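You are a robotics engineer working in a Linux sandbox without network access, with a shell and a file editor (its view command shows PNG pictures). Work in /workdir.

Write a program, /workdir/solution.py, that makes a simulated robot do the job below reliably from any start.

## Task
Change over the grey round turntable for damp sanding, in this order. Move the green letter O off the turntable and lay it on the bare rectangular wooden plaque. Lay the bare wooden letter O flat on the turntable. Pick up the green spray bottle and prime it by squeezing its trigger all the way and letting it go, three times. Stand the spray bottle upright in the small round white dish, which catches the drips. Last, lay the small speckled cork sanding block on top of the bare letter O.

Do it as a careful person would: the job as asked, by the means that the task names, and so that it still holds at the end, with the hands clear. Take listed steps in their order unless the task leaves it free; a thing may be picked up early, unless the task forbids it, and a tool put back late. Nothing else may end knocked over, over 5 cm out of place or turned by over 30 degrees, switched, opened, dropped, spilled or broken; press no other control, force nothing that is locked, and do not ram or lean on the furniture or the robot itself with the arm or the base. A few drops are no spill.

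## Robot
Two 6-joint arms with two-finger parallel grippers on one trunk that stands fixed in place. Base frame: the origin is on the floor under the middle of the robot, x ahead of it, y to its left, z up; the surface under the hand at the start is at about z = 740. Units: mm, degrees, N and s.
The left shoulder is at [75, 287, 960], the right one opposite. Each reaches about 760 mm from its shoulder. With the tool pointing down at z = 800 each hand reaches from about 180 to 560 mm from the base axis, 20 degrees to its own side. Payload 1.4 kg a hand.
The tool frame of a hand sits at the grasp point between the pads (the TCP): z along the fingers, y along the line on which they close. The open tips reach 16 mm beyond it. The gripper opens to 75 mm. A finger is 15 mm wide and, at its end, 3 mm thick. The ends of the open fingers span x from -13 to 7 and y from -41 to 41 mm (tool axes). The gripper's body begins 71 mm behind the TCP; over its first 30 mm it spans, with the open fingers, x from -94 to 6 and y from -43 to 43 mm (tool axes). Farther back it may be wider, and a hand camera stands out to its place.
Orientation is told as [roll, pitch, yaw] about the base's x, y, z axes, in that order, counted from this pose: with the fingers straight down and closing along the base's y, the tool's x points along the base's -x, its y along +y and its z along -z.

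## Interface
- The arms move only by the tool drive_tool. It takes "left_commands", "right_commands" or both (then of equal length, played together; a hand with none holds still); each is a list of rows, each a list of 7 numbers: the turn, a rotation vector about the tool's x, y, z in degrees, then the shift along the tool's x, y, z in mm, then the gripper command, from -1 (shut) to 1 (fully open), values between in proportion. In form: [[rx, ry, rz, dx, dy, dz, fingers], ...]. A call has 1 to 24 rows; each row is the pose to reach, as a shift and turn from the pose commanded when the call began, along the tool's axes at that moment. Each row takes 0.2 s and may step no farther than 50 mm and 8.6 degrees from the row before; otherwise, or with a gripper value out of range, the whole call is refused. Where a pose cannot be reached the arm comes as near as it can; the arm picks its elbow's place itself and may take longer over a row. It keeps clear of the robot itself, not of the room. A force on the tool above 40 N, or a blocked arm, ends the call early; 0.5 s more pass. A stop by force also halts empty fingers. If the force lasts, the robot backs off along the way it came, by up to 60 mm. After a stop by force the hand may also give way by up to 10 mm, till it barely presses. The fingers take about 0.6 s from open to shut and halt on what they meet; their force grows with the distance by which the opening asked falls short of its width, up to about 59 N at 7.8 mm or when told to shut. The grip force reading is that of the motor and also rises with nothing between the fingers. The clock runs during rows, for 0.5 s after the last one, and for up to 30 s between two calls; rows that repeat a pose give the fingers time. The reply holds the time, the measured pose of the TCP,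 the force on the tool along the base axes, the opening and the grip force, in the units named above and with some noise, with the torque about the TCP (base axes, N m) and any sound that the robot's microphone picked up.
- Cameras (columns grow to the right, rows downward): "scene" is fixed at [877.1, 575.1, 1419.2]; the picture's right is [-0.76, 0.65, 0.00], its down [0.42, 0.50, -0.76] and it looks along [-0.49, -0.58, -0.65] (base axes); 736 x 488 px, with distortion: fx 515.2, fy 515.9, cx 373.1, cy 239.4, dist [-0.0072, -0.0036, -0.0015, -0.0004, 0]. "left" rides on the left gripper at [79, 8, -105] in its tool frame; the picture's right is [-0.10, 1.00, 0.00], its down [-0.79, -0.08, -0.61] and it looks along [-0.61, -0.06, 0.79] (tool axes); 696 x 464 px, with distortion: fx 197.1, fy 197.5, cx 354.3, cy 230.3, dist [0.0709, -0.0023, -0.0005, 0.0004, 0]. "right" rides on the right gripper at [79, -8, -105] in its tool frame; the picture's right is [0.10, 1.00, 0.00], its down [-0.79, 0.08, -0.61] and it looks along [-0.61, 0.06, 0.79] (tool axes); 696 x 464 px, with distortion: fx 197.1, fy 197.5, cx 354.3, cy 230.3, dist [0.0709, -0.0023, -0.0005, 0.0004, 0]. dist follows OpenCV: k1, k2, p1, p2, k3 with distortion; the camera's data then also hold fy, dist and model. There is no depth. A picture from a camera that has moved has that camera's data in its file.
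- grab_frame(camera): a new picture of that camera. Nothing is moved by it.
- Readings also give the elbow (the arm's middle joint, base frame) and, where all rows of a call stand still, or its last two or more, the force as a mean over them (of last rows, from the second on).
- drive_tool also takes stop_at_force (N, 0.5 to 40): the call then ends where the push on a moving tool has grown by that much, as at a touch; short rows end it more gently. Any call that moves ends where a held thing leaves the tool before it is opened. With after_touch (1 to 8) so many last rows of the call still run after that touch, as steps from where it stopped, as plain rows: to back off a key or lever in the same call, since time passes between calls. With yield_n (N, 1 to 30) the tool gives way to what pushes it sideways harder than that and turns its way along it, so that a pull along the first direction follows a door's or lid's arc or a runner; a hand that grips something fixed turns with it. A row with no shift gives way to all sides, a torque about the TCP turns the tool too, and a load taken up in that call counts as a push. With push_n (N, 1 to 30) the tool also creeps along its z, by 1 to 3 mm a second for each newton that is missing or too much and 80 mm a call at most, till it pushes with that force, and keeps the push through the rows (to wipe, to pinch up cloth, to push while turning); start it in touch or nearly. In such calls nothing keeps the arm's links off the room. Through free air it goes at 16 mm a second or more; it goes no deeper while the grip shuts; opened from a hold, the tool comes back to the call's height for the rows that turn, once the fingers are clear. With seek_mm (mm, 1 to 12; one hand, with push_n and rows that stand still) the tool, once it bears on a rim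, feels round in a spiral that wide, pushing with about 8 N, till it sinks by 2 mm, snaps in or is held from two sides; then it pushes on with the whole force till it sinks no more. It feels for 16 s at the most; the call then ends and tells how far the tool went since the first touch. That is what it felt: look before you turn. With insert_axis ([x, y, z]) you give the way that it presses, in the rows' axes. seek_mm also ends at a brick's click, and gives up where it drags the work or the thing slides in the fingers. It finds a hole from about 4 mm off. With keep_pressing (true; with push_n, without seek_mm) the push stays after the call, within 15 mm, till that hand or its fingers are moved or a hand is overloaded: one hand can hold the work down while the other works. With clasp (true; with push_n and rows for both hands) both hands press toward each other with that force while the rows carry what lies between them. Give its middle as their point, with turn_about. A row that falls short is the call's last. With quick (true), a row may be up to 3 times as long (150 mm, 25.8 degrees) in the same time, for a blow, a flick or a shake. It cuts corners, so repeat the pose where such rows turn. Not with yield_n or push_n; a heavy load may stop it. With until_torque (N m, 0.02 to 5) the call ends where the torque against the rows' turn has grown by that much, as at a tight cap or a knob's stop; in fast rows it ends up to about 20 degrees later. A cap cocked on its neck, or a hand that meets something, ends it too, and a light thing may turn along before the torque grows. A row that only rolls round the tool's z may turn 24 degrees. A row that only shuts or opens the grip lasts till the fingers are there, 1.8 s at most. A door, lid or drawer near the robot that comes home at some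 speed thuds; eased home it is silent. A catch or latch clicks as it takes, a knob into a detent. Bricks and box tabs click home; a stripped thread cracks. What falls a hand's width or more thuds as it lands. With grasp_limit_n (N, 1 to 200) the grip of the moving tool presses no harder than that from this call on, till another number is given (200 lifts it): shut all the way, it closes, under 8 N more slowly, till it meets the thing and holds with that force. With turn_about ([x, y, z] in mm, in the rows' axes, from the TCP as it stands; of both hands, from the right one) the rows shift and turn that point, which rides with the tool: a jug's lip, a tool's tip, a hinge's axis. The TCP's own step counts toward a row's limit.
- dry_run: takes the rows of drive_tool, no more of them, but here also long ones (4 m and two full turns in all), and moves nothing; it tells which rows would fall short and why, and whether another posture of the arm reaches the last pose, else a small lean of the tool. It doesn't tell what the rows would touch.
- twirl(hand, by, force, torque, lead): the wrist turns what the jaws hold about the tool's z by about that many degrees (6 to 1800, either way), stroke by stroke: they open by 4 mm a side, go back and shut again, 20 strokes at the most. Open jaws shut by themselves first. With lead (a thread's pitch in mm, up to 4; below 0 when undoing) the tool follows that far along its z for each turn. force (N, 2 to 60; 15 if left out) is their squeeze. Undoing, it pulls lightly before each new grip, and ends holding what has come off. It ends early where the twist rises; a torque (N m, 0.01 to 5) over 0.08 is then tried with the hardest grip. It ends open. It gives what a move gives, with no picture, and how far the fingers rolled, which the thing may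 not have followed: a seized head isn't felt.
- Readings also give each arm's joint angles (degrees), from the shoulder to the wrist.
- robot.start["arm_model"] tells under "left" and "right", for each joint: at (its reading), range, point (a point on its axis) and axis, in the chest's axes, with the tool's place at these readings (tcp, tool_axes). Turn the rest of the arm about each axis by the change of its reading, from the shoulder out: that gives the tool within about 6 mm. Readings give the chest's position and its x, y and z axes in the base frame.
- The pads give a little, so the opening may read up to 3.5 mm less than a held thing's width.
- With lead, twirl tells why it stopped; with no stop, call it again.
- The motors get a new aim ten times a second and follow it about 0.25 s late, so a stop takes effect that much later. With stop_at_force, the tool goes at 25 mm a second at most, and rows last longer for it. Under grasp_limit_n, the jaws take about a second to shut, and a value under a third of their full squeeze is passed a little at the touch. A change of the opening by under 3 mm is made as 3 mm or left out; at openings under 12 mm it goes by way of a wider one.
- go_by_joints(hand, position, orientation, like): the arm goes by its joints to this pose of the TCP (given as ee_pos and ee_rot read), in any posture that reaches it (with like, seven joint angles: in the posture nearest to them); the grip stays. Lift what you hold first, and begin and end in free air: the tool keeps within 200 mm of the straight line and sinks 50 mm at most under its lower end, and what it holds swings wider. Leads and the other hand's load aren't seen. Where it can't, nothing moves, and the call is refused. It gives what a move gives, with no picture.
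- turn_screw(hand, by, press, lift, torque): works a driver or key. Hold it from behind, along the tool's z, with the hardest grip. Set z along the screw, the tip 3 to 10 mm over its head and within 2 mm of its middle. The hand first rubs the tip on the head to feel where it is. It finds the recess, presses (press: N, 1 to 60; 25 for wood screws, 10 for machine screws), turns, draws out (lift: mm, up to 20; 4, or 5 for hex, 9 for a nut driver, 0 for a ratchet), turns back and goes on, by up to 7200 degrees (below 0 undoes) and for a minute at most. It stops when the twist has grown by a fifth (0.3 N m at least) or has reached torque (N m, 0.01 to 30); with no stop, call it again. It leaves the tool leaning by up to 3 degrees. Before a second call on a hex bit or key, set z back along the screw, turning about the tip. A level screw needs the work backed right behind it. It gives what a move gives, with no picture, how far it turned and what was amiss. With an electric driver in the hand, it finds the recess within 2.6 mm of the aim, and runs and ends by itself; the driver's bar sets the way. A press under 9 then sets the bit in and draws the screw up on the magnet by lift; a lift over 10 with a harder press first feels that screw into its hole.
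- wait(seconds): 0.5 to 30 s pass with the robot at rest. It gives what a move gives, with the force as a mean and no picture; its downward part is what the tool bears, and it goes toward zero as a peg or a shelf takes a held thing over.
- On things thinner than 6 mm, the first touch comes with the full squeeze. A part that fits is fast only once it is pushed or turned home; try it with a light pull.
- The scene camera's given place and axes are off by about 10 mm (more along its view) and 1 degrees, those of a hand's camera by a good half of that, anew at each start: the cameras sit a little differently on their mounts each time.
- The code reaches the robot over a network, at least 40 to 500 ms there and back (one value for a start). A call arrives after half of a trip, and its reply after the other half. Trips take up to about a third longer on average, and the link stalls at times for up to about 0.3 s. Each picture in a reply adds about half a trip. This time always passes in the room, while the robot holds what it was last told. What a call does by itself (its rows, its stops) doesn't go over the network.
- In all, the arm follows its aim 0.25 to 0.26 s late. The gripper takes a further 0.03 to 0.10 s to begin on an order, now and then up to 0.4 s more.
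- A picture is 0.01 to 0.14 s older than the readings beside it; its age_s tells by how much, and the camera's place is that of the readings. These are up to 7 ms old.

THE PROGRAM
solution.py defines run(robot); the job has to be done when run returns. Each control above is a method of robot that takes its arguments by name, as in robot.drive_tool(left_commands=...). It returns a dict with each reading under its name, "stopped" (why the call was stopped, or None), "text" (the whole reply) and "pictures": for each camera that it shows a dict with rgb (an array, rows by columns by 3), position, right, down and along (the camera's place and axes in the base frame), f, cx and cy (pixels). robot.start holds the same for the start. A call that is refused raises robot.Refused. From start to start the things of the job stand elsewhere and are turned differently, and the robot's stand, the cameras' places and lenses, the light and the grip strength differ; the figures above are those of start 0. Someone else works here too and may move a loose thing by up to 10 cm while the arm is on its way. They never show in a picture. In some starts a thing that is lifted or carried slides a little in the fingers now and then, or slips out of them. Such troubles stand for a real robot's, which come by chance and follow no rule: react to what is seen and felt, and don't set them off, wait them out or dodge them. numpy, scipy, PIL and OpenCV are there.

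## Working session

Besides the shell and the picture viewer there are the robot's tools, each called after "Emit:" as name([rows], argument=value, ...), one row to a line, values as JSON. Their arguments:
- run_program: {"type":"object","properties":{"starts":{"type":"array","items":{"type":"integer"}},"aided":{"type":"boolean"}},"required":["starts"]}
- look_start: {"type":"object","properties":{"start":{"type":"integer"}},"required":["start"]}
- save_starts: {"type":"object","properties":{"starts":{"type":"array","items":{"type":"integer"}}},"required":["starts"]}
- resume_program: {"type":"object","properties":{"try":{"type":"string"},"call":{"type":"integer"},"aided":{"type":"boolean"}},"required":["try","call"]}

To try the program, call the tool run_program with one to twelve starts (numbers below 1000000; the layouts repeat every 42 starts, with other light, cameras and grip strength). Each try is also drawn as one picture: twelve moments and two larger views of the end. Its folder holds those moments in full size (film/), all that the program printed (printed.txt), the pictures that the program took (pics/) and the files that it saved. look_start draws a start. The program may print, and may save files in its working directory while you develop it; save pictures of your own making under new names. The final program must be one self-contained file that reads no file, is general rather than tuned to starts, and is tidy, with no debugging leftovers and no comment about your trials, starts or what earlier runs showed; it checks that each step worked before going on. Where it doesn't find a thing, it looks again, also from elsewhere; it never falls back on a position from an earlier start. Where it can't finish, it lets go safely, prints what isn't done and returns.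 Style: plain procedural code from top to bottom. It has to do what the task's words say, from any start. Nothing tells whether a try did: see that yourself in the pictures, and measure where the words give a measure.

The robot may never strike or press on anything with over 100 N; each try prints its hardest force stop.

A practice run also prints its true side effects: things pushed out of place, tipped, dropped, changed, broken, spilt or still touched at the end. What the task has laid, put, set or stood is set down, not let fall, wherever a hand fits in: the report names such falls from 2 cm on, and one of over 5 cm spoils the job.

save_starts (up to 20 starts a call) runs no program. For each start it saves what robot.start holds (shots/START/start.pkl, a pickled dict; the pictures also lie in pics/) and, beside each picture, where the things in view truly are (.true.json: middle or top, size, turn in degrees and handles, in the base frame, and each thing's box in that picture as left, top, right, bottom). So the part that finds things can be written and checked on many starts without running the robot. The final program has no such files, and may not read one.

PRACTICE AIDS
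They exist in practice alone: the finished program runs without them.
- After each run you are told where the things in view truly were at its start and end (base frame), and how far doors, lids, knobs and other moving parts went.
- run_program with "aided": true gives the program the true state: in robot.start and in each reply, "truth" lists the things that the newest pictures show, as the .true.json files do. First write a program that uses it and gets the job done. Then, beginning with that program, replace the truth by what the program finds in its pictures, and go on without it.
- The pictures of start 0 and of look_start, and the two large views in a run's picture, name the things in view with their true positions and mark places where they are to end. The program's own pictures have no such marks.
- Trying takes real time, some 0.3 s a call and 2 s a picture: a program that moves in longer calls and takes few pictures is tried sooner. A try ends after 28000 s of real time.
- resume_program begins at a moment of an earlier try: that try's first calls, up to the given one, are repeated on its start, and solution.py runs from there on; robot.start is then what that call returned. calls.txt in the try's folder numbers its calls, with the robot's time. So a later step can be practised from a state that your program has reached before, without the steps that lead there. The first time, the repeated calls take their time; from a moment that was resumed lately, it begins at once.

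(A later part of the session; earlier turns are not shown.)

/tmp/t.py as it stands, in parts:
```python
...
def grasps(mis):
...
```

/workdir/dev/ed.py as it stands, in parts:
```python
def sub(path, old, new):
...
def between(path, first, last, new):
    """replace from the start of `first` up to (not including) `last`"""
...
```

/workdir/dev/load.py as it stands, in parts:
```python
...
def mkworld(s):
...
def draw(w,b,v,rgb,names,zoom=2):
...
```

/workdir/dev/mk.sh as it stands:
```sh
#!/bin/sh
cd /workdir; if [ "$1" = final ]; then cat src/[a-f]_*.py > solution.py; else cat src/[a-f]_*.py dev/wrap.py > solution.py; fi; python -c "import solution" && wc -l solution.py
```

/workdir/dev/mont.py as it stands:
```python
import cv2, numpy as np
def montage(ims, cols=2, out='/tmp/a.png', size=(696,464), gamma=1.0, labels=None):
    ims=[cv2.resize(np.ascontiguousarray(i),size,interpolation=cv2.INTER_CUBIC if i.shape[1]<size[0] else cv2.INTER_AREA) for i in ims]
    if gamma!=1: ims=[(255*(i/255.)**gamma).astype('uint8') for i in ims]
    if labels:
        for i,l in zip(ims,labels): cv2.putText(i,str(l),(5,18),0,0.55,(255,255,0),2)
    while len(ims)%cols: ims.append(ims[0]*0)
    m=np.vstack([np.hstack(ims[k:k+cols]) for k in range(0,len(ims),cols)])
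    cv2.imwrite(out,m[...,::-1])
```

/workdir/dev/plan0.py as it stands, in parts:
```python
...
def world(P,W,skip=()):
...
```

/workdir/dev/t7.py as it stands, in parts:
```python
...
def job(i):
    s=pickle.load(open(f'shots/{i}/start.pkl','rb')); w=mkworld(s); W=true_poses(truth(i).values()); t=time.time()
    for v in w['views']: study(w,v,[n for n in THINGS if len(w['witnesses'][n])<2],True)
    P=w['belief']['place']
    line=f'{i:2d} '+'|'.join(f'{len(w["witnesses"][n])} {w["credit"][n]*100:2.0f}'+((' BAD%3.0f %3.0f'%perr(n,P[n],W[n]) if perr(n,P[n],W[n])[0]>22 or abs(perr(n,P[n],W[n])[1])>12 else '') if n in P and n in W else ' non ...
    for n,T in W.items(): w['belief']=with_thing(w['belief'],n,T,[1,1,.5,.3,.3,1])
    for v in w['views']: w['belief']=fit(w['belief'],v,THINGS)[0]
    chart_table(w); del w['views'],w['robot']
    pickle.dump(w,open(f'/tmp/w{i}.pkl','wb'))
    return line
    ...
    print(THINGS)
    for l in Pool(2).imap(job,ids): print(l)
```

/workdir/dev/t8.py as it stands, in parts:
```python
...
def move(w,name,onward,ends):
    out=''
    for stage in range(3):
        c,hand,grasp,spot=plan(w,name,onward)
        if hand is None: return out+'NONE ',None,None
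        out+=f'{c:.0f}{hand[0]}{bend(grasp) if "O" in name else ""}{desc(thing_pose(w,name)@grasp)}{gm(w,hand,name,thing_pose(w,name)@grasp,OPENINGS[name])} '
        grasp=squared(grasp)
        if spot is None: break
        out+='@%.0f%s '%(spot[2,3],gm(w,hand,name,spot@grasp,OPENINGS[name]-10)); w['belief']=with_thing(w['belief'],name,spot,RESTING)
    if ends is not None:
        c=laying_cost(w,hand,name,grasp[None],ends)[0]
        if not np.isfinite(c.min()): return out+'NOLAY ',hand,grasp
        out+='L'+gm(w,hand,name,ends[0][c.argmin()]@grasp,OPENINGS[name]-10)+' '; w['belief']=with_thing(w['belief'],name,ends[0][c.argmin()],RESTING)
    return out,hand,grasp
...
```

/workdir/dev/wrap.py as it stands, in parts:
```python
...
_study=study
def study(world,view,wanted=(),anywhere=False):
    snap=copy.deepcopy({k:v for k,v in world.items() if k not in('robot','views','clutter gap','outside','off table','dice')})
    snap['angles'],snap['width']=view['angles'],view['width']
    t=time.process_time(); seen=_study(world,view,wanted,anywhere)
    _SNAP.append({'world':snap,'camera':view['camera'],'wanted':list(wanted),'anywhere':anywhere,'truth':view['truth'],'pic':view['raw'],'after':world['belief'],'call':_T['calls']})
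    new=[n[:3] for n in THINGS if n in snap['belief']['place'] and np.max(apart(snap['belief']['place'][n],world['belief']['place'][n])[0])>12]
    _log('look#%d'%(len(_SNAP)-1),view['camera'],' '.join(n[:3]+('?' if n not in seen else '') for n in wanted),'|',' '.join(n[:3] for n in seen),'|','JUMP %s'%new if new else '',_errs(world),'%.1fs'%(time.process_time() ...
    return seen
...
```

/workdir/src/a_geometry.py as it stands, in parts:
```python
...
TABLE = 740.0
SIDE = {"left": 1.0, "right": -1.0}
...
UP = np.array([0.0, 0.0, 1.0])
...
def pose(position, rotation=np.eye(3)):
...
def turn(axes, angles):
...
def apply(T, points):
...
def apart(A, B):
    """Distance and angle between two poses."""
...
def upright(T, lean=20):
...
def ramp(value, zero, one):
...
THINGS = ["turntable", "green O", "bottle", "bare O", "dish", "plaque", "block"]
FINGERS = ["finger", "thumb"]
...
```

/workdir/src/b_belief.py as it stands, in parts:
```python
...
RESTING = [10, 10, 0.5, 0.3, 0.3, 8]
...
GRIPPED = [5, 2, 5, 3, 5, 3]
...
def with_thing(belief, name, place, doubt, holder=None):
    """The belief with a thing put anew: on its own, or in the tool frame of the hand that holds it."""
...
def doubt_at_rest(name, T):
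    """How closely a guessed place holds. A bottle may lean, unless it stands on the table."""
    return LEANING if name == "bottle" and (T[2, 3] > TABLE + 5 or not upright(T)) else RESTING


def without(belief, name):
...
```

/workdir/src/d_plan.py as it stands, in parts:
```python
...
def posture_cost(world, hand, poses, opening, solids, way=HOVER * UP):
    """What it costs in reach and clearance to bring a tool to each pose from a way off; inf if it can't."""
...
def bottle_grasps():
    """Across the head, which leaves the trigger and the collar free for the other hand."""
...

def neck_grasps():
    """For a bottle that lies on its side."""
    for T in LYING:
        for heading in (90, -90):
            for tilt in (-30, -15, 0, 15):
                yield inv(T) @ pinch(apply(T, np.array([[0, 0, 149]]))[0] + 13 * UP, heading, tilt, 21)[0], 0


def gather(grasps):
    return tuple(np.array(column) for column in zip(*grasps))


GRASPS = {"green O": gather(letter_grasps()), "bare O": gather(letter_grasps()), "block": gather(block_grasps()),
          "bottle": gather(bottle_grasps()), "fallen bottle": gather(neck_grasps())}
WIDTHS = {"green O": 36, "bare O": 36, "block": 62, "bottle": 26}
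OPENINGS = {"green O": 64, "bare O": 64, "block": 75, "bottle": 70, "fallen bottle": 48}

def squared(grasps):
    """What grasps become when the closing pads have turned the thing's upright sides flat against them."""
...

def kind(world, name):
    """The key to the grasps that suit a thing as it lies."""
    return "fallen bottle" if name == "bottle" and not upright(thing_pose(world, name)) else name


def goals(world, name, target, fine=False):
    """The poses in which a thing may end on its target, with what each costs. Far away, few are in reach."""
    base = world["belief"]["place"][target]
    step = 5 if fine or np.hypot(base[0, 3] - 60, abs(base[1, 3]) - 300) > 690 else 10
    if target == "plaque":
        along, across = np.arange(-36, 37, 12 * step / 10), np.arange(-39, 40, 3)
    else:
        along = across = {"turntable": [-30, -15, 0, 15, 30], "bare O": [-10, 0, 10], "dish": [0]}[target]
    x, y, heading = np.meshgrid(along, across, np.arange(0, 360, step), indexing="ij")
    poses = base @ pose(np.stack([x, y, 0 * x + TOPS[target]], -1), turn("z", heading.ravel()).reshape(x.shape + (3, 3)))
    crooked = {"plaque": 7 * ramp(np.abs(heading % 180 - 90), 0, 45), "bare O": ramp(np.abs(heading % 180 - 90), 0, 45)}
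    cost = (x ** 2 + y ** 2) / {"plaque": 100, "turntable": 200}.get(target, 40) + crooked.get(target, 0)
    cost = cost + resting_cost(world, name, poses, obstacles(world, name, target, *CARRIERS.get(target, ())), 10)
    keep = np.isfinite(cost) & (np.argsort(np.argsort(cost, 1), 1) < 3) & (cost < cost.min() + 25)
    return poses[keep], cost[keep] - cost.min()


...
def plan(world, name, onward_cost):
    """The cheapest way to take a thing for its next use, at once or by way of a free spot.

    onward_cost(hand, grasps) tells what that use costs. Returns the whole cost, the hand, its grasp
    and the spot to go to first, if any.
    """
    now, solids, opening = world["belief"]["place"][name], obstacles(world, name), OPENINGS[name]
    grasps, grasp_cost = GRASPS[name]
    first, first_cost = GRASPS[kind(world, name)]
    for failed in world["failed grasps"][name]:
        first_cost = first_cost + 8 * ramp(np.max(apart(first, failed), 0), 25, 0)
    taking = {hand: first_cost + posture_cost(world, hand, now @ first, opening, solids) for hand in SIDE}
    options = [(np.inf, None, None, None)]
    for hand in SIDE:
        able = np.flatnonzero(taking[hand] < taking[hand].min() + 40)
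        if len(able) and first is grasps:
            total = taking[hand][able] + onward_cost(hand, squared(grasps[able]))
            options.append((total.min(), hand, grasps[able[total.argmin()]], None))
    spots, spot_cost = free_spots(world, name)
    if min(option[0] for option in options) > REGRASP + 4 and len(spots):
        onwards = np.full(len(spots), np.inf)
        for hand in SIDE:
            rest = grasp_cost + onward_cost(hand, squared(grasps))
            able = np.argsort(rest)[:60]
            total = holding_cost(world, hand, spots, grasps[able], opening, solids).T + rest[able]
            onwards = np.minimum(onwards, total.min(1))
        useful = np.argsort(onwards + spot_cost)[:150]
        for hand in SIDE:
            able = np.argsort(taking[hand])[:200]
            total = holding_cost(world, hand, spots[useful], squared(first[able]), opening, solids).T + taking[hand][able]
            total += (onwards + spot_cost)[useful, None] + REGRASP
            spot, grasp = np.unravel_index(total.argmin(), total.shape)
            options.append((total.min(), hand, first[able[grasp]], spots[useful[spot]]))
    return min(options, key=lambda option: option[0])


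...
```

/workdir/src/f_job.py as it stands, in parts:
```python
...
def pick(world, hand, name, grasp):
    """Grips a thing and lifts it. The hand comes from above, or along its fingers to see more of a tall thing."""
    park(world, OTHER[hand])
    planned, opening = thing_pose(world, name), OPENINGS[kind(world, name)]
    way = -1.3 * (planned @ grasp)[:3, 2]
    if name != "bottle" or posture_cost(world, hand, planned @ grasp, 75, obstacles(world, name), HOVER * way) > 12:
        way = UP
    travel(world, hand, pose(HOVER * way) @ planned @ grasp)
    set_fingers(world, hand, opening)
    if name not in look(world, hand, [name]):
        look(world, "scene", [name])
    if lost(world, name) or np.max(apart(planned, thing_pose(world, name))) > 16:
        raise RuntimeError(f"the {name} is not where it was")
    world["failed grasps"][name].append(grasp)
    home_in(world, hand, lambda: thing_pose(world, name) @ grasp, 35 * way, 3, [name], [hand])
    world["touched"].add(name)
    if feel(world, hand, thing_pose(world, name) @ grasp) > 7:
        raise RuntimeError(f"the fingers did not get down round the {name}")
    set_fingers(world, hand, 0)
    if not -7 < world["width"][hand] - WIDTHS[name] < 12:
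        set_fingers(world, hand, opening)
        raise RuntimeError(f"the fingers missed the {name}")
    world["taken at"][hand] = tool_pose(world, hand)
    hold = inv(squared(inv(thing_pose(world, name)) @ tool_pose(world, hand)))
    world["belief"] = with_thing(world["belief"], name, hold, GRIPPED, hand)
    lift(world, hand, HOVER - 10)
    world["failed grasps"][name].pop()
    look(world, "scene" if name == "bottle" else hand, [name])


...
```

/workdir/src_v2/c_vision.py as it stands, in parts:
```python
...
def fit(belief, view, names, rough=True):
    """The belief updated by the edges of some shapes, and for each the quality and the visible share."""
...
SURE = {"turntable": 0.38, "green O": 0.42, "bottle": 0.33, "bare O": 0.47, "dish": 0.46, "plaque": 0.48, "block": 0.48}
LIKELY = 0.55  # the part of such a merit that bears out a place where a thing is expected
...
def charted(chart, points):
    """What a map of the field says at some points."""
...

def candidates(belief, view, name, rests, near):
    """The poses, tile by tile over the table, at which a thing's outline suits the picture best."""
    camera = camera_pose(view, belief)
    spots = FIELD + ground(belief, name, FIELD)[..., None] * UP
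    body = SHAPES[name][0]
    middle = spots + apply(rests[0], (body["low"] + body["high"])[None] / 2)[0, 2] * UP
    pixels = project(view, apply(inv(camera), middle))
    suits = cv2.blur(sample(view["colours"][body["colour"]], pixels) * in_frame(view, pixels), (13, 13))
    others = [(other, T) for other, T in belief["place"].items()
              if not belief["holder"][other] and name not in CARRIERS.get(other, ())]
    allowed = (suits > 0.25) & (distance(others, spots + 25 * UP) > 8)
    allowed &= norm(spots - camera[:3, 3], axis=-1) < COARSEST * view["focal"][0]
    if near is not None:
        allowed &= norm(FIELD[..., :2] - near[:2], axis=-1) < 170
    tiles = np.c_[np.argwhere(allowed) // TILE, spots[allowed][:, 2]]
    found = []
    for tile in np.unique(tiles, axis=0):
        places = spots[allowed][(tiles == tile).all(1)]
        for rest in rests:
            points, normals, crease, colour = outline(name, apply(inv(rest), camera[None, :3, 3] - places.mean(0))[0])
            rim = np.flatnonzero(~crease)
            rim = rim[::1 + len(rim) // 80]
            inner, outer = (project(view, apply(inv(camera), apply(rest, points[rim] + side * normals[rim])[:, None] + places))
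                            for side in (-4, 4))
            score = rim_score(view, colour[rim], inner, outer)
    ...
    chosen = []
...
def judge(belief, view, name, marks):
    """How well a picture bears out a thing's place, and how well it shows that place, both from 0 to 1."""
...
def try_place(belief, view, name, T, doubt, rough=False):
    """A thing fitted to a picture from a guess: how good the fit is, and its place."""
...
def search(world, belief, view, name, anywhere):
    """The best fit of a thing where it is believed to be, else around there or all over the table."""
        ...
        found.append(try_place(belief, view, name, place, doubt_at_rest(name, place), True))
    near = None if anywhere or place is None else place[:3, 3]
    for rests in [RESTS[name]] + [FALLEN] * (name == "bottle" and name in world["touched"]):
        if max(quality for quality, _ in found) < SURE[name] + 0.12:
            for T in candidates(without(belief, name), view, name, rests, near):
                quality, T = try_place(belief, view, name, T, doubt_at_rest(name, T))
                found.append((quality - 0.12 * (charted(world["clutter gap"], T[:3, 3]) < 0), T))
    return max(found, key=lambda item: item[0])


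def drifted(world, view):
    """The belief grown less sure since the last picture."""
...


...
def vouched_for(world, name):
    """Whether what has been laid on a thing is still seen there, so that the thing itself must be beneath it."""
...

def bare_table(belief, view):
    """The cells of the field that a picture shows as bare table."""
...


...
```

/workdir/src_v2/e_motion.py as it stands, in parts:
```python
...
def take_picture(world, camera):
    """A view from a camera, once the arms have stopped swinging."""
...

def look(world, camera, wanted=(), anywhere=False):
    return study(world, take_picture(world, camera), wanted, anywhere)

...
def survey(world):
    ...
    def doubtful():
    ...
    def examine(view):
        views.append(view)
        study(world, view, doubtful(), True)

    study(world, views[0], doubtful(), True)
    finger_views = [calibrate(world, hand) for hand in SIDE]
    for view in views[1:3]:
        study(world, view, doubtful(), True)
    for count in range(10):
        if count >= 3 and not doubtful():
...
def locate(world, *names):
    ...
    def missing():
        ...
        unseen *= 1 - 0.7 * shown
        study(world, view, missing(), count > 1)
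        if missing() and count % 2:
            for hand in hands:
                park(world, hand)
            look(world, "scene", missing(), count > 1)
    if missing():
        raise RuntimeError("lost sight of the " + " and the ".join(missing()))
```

```bash
cd /workdir; cat > /tmp/e.py <<'E'
import sys; sys.path.insert(0,'dev')
from ed import *
between('c','def study(','def bare_table','''def backing(belief, views, name, place):
    """The best merit that some pictures give a place of a thing, summed over the cameras."""
    merits = [(view["camera"], try_place(belief, view, name, place, RESTING)[0]) for view in views]
    return sum(max(merit for source, merit in merits if source == camera) for camera in dict(merits))


def study(world, view, wanted=(), jury=()):
    """Updates the belief by a picture, finds anew what has moved, and returns the things recognised.

    With a jury of pictures, wanted things are sought all over the table, and it decides between rival places.
    A thing's credit is the best merit that it has had in its place, until a picture shows it missing there.
    A hand's camera sees too little of a bottle that hangs from that same hand.
    """
    belief = drifted(world, view)
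    things = [name for name in THINGS if (name, belief["holder"].get(name)) != ("bottle", view["camera"])]
    fitted, marks = fit(belief, view, things + FINGERS)
    good = [name for name, (quality, _) in marks.items()
            if quality > (LIKELY * SURE[name] if name in THINGS and not belief["holder"][name] else 0.18)]
    belief = fitted if len(good) == len(marks) else fit(belief, view, good)[0]
    seen = []
    for name in things:
        quality, telling = judge(fitted, view, name, marks)
        credit = max(quality, world["credit"][name] * (1 - telling * ramp(quality / SURE[name], 0.45, 0.2)))
        if vouched_for(world, name):
            credit = max(credit, world["credit"][name])
        elif name in wanted or (telling > 0.5 and quality < LIKELY * SURE[name]):
            better, place = search(world, belief, view, name, jury and name in wanted)
            holder, former = belief["holder"].get(name), belief["place"].get(name)
            if better <= SURE[name]:
                moved = False
            elif holder or (telling > 0.5 and apart(place, former)[0] < 50):
                moved = better > quality + (0.15 if holder else 0.08)
            else:
                moved = (credit < LIKELY * SURE[name]
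                         or backing(belief, jury, name, place) > backing(belief, jury, name, former) + 0.08)
            if moved:
                doubt = GRIPPED if holder else np.multiply(doubt_at_rest(name, place), [3, 3, 1, 1, 1, 2.5])
                belief = fit(with_thing(belief, name, place, doubt, holder), view, [name], rough=False)[0]
                quality, credit, world["witnesses"][name] = better, better, set()
        if quality > LIKELY * SURE[name]:
            seen.append(name)
        if quality > SURE[name]:
            world["witnesses"][name].add(view["camera"])
        world["credit"][name] = credit
    world["belief"] = belief
    return seen


''')
sub('e','''def look(world, camera, wanted=(), anywhere=False):
    return study(world, take_picture(world, camera), wanted, anywhere)''','''def look(world, camera, wanted=()):
    return study(world, take_picture(world, camera), wanted)''')
sub('e','''        views.append(view)
        study(world, view, doubtful(), True)

    study(world, views[0], doubtful(), True)
''','''        views.append(view)
        study(world, view, doubtful(), views)

    study(world, views[0], doubtful(), views)
''')
sub('e','''    for view in views[1:3]:
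        study(world, view, doubtful(), True)
''','''    for view in views[1:3]:
        study(world, view, doubtful(), views)
''')
sub('e','''        study(world, view, missing(), count > 1)
''','''        study(world, view, missing(), [view] * (count > 1))
''')
sub('e','''            look(world, "scene", missing(), count > 1)
''','''            view = take_picture(world, "scene")
            study(world, view, missing(), [view] * (count > 1))
''')
sub('dev/wrap.py','def study(world,view,wanted=(),anywhere=False):','def study(world,view,wanted=(),jury=()):\n    anywhere=bool(jury)')
sub('dev/wrap.py','_study(world,view,wanted,anywhere)','_study(world,view,wanted,jury)')
sub('dev/t7.py',"<2],True)","<2],w['views'])")
E
python /tmp/e.py; sed -i "s/for l in Pool(2).imap(job,ids): print(l)/for l in Pool(2).imap(job,[int(a) for a in sys.argv[1:]] or ids): print(l,flush=True)/" dev/t7.py; cat dev/tab.py tab.py 2>/dev/null | head -20
```

```text
import json, glob, pickle, numpy as np, os
names=['ring letter','bare plaque','bare oh letter','banding wheel top','water mister','mixing dish','sanding block']
def truth(i):
    d={}
    for c in ('left','right','scene'):
        for t in json.load(open(f'shots/{i}/pics/000_{c}.true.json'))['things']:
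            d[t['name']]=t
    return d
ids=sorted(int(x) for x in os.listdir('shots'))
if __name__=='__main__':
  for i in ids:
    d=truth(i); s=pickle.load(open(f'shots/{i}/start.pkl','rb'))
    row=f'{i:3d} '
    for n in names:
        if n not in d: row+=' MISSING |'; continue
        t=d[n]; c=t.get('centre',t.get('top'))
        row+=f'{c[0]:4.0f},{c[1]:4.0f},{c[2]:3.0f} {t["yaw"]:4.0f}|'
    print(row)
  for i in ids:
    s=pickle.load(open(f'shots/{i}/start.pkl','rb'))
```

Emit:
save_starts(starts=[420,421,422,423,424,425,426,427,428,429,430,431,432,433,434,435,436,437,438,439])

```text
shots/420: start.pkl, pics/000_scene.true.json, pics/000_right.true.json, pics/000_left.true.json
shots/421: start.pkl, pics/000_scene.true.json, pics/000_right.true.json, pics/000_left.true.json
shots/422: start.pkl, pics/000_scene.true.json, pics/000_right.true.json, pics/000_left.true.json
shots/423: start.pkl, pics/000_scene.true.json, pics/000_right.true.json, pics/000_left.true.json
shots/424: start.pkl, pics/000_scene.true.json, pics/000_right.true.json, pics/000_left.true.json
shots/425: start.pkl, pics/000_scene.true.json, pics/000_right.true.json, pics/000_left.true.json
shots/426: start.pkl, pics/000_scene.true.json, pics/000_right.true.json, pics/000_left.true.json
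shots/427: start.pkl, pics/000_scene.true.json, pics/000_right.true.json, pics/000_left.true.json
shots/428: start.pkl, pics/000_scene.true.json, pics/000_right.true.json, pics/000_left.true.json
shots/429: start.pkl, pics/000_scene.true.json, pics/000_right.true.json, pics/000_left.true.json
shots/430: start.pkl, pics/000_scene.true.json, pics/000_right.true.json, pics/000_left.true.json
shots/431: start.pkl, pics/000_scene.true.json, pics/000_right.true.json, pics/000_left.true.json
shots/432: start.pkl, pics/000_scene.true.json, pics/000_right.true.json, pics/000_left.true.json
shots/433: start.pkl, pics/000_scene.true.json, pics/000_right.true.json, pics/000_left.true.json
shots/434: start.pkl, pics/000_scene.true.json, pics/000_right.true.json, pics/000_left.true.json
shots/435: start.pkl, pics/000_scene.true.json, pics/000_right.true.json, pics/000_left.true.json
shots/436: start.pkl, pics/000_scene.true.json, pics/000_right.true.json, pics/000_left.true.json
shots/437: start.pkl, pics/000_scene.true.json, pics/000_right.true.json, pics/000_left.true.json
shots/438: start.pkl, pics/000_scene.true.json, pics/000_right.true.json, pics/000_left.true.json
shots/439: start.pkl, pics/000_scene.true.json, pics/000_right.true.json, pics/000_left.true.json
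```

Emit:
save_starts(starts=[440,441,442,443,444,445,446,447,449,450,451,452,453,454,455,456,457,458,459,460])

```text
shots/440: start.pkl, pics/000_scene.true.json, pics/000_right.true.json, pics/000_left.true.json
shots/441: start.pkl, pics/000_scene.true.json, pics/000_right.true.json, pics/000_left.true.json
shots/442: start.pkl, pics/000_scene.true.json, pics/000_right.true.json, pics/000_left.true.json
shots/443: start.pkl, pics/000_scene.true.json, pics/000_right.true.json, pics/000_left.true.json
shots/444: start.pkl, pics/000_scene.true.json, pics/000_right.true.json, pics/000_left.true.json
shots/445: start.pkl, pics/000_scene.true.json, pics/000_right.true.json, pics/000_left.true.json
shots/446: start.pkl, pics/000_scene.true.json, pics/000_right.true.json, pics/000_left.true.json
shots/447: start.pkl, pics/000_scene.true.json, pics/000_right.true.json, pics/000_left.true.json
shots/449: start.pkl, pics/000_scene.true.json, pics/000_right.true.json, pics/000_left.true.json
shots/450: start.pkl, pics/000_scene.true.json, pics/000_right.true.json, pics/000_left.true.json
shots/451: start.pkl, pics/000_scene.true.json, pics/000_right.true.json, pics/000_left.true.json
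shots/452: start.pkl, pics/000_scene.true.json, pics/000_right.true.json, pics/000_left.true.json
shots/453: start.pkl, pics/000_scene.true.json, pics/000_right.true.json, pics/000_left.true.json
shots/454: start.pkl, pics/000_scene.true.json, pics/000_right.true.json, pics/000_left.true.json
shots/455: start.pkl, pics/000_scene.true.json, pics/000_right.true.json, pics/000_left.true.json
shots/456: start.pkl, pics/000_scene.true.json, pics/000_right.true.json, pics/000_left.true.json
shots/457: start.pkl, pics/000_scene.true.json, pics/000_right.true.json, pics/000_left.true.json
shots/458: start.pkl, pics/000_scene.true.json, pics/000_right.true.json, pics/000_left.true.json
shots/459: start.pkl, pics/000_scene.true.json, pics/000_right.true.json, pics/000_left.true.json
shots/460: start.pkl, pics/000_scene.true.json, pics/000_right.true.json, pics/000_left.true.json
```

```bash
cd /workdir; time python dev/t7.py 84 $(seq 420 447) $(seq 449 460)
```

```text
['turntable', 'green O', 'bottle', 'bare O', 'dish', 'plaque', 'block']
84 2 51|2 60|2 50|3 77|2 54|3 68|3 66
420 1 52|2 63|3 61|3 74|2 92|2 74|2 75
421 1 53|2 61|1 49|3 76|2 89|2 73|2 63
422 2 56|2 54|3 51|3 79|2 83|2 69|3 67
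423 1 53|1 52|2 52|3 80|1 72|2 69|2 70
424 2 51|1 44|3 49|3 79|1 66|2 72|3 65
425 1 44|2 58|2 54|3 79|2 63|2 67|3 69
426 2 58|2 59|3 59|3 77|3 90|2 15|2 70
427 1 53|2 60|1 44|3 82|3 68|2 69|3 65
428 1 57|2 57|3 61|3 79|2 87|2 84|3 77
429 2 46|2 59|2 44|3 79|2 92|2 81|3 66
430 1 56|1 58|2 56|3 81|2 68|2 75|3 64
431 2 28|2 55|2 46|3 75|1 88|2 84|2 63
432 1 50|2 62|0  0 none|2 74|2 56|2 66|1 18
433 1 41|0  0 none|1 56|2 67|2 68|1 51|2 63
434 1 46|2 55|3 49|3 79|2 58|2 80|3 67
435 1 55|2 62|1 48|3 81|1 84|2 70|2 62
436 1 54|2 60|2 41|3 81|2 86|2 73|2 73
437 1 45|2 57|2 54|3 79|1 72|2 81|2 65
438 1 41|1 54|2 59|3 78|1 92|3 82|2 78
439 1 45|1 61|2 47|3 79|2 66|2 69|3 69
440 1 58|3 57|2 58|3 71|3 92|2 82|3 68
441 1 39|3 59|2 48|3 78|1 85|3 78|2 77
442 2 59|2 60|2 53|3 80|2 65|3 69|3 71
443 2 49|2 58|1 47|3 79|2 85|3 83|2 72
444 2 52|2 56|3 58|3 73|2 80|2 78|3 73
445 3 58|2 64|3 52|3 76|2 90|3 82|2 63
446 2 47|2 48|2 55|3 73|1 70|2 81|1 50
447 3 50|3 59|3 54|3 81|3 72|2 78|3 72
449 1 55|2 57|2 55|3 73|3 62|3 75|2 71
450 2 69|1 64|3 62|2 70|1 62|3 69|2 60
451 1 44|2 62|3 60|3 80|2 75|3 68|2 71
452 1 40|2 62|1 56|3 76|1 88|1 75|2 77
453 1 39|2 50|1 48|3 79|1 83|3 64|3 69
454 2 67|2 62|3 62|3 78|1 52|2 74|3 67
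455 2 60|3 55|2 51|1 76|2 93|3 76|3 75
Still running in the background as job /tmp/bash_jobs.1000/996bd97c42b7 (pid 31595).
```

```bash
cd /workdir; tail -n 5 /tmp/bash_jobs.1000/996bd97c42b7/stdout; python - <<'E'
import sys; sys.path.insert(0,'dev')
from load import *
ims=[];lab=[]
for i,c in ((432,0),(433,0),(432,1),(433,1)):
    s=pickle.load(open(f'shots/{i}/start.pkl','rb')); w=mkworld(s); w['belief']=pickle.load(open(f'/tmp/w{i}.pkl','rb'))['belief']
    v=w['views'][c]; ims.append(draw(w,w['belief'],v,s['pictures'][v['camera']]['rgb'],THINGS)); lab.append(i)
    print(i,v['camera'],{n:round(float(try_place(w['belief'],v,n,w['belief']['place'][n],RESTING)[0]),2) for n in THINGS})
montage(ims,2,size=(900,600),labels=lab)
E
```

```text
456 1 59|2 58|3 48|1 77|2 56|3 69|3 63
457 1 51|1 56|3 53|3 77|0  0 none|2 82|3 73
458 3 57|2 57|3 58|3 72|2 83|3 81|3 76
459 2 60|3 54|3 61|3 72|2 87|2 64|2 71
460 2 53|2 54|1 60|3 79|2 91|3 68|2 62
432 scene {'turntable': 0.52, 'green O': 0.64, 'bottle': 0.34, 'bare O': 0.73, 'dish': 0.59, 'plaque': 0.67, 'block': 0.63}
433 scene {'turntable': 0.59, 'green O': 0.41, 'bottle': 0.56, 'bare O': 0.67, 'dish': 0.62, 'plaque': 0.79, 'block': 0.61}
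432 left {'turntable': 0.51, 'green O': 0.71, 'bottle': 0.18, 'bare O': 0.74, 'dish': 0.56, 'plaque': 0.56, 'block': 0.53}
433 left {'turntable': 0.43, 'green O': 0.49, 'bottle': 0.2, 'bare O': 0.74, 'dish': 0.71, 'plaque': 0.51, 'block': 0.63}
```

View /tmp/a.png

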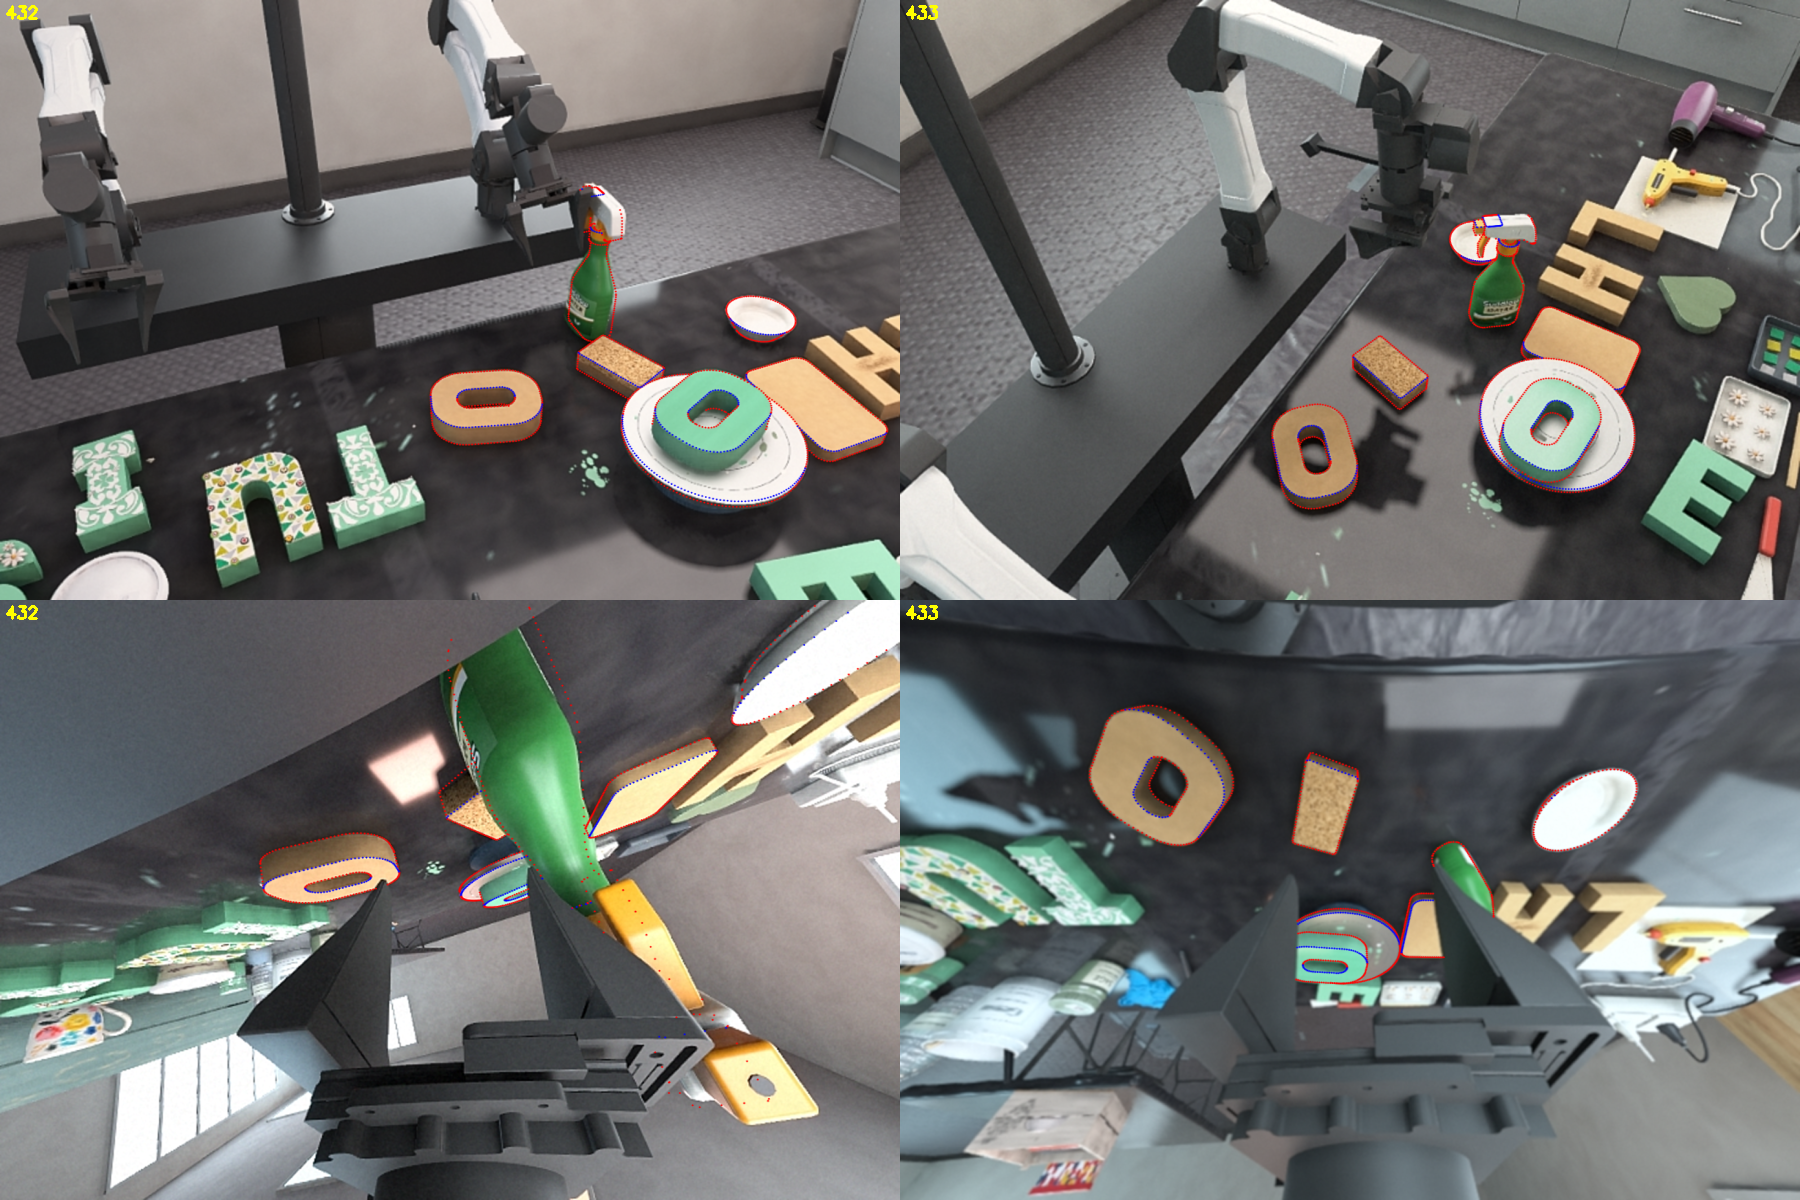

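```bash
cd /workdir; cat > /tmp/e.py <<'E'
import sys; sys.path.insert(0,'dev')
from ed import *
between('d','def neck_grasps','def gather','')
between('d','def kind(','def goals','')
sub('d',''',
          "bottle": gather(bottle_grasps()), "fallen bottle": gather(neck_grasps())}''',''',
          "bottle": gather(bottle_grasps())}''')
sub('d',', "fallen bottle": 48}','}')
sub('d','''    grasps, grasp_cost = GRASPS[name]
    first, first_cost = GRASPS[kind(world, name)]
    for failed in world["failed grasps"][name]:
        first_cost = first_cost + 8 * ramp(np.max(apart(first, failed), 0), 25, 0)
    taking = {hand: first_cost + posture_cost(world, hand, now @ first, opening, solids) for hand in SIDE}
''','''    grasps, grasp_cost = GRASPS[name]
    holds = squared(grasps)
    distrust = sum(8 * ramp(np.max(apart(grasps, failed), 0), 25, 0) for failed in world["failed grasps"][name])
    taking = {hand: grasp_cost + distrust + posture_cost(world, hand, now @ grasps, opening, solids) for hand in SIDE}
''')
sub('d','if len(able) and first is grasps:','if len(able):')
sub('d','onward_cost(hand, squared(grasps[able]))','onward_cost(hand, holds[able])')
sub('d','onward_cost(hand, squared(grasps))','onward_cost(hand, holds)')
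sub('d','squared(first[able])','holds[able]')
sub('d','first[able[grasp]]','grasps[able[grasp]]')
sub('f','OPENINGS[kind(world, name)]','OPENINGS[name]')
between('c','LYING = ','SURE = ','''HEADINGS = {"turntable": [0], "dish": [0], "bottle": range(0, 360, 30),
            **dict.fromkeys(["green O", "bare O", "plaque", "block"], range(0, 180, 12))}
''')
sub('c','def candidates(belief, view, name, rests, near):','def candidates(belief, view, name, near):')
sub('c','''    middle = spots + apply(rests[0], (body["low"] + body["high"])[None] / 2)[0, 2] * UP
''','''    middle = spots + (body["low"] + body["high"]) / 2 * UP
''')
sub('c','''        for rest in rests:
''','''        for heading in HEADINGS[name]:
            rest = pose([0, 0, 0], turn("z", heading))
''')
between('c','    near = None if anywhere or place','def drifted','''    if max(quality for quality, _ in found) < SURE[name] + 0.12:
        for T in candidates(without(belief, name), view, name, None if anywhere or place is None else place[:3, 3]):
            quality, T = try_place(belief, view, name, T, doubt_at_rest(name, T))
            found.append((quality - 0.12 * (charted(world["clutter gap"], T[:3, 3]) < 0), T))
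    return max(found, key=lambda item: item[0])


''')
sub('b','''name == "bottle" and (T[2, 3] > TABLE + 5 or not upright(T)) else''','''name == "bottle" and T[2, 3] > TABLE + 5 else''')
E
python /tmp/e.py; grep -n "upright(" src/*.py; dev/mk.sh; python dev/t8.py 13 3
```

```text
src/a_geometry.py:68:def upright(T, lean=20):
src/f_job.py:164:    return upright(T, lean) and abs(T[2, 3] - TOPS[target]) < 7 and (np.abs(T[:2, 3]) < room).all()
1902 solution.py
13 8l~11t37 L >-0,-3 a10 | 0lt27 L | 4lt30 p3 d0 | 1lt36 L | 9s
 3 10rt36 @799 4lt60 L >0,-3 a0 | 0rt27 L | 2lt60 p1 d0 | 6lt36 @740 0rt36 L | 38s
```

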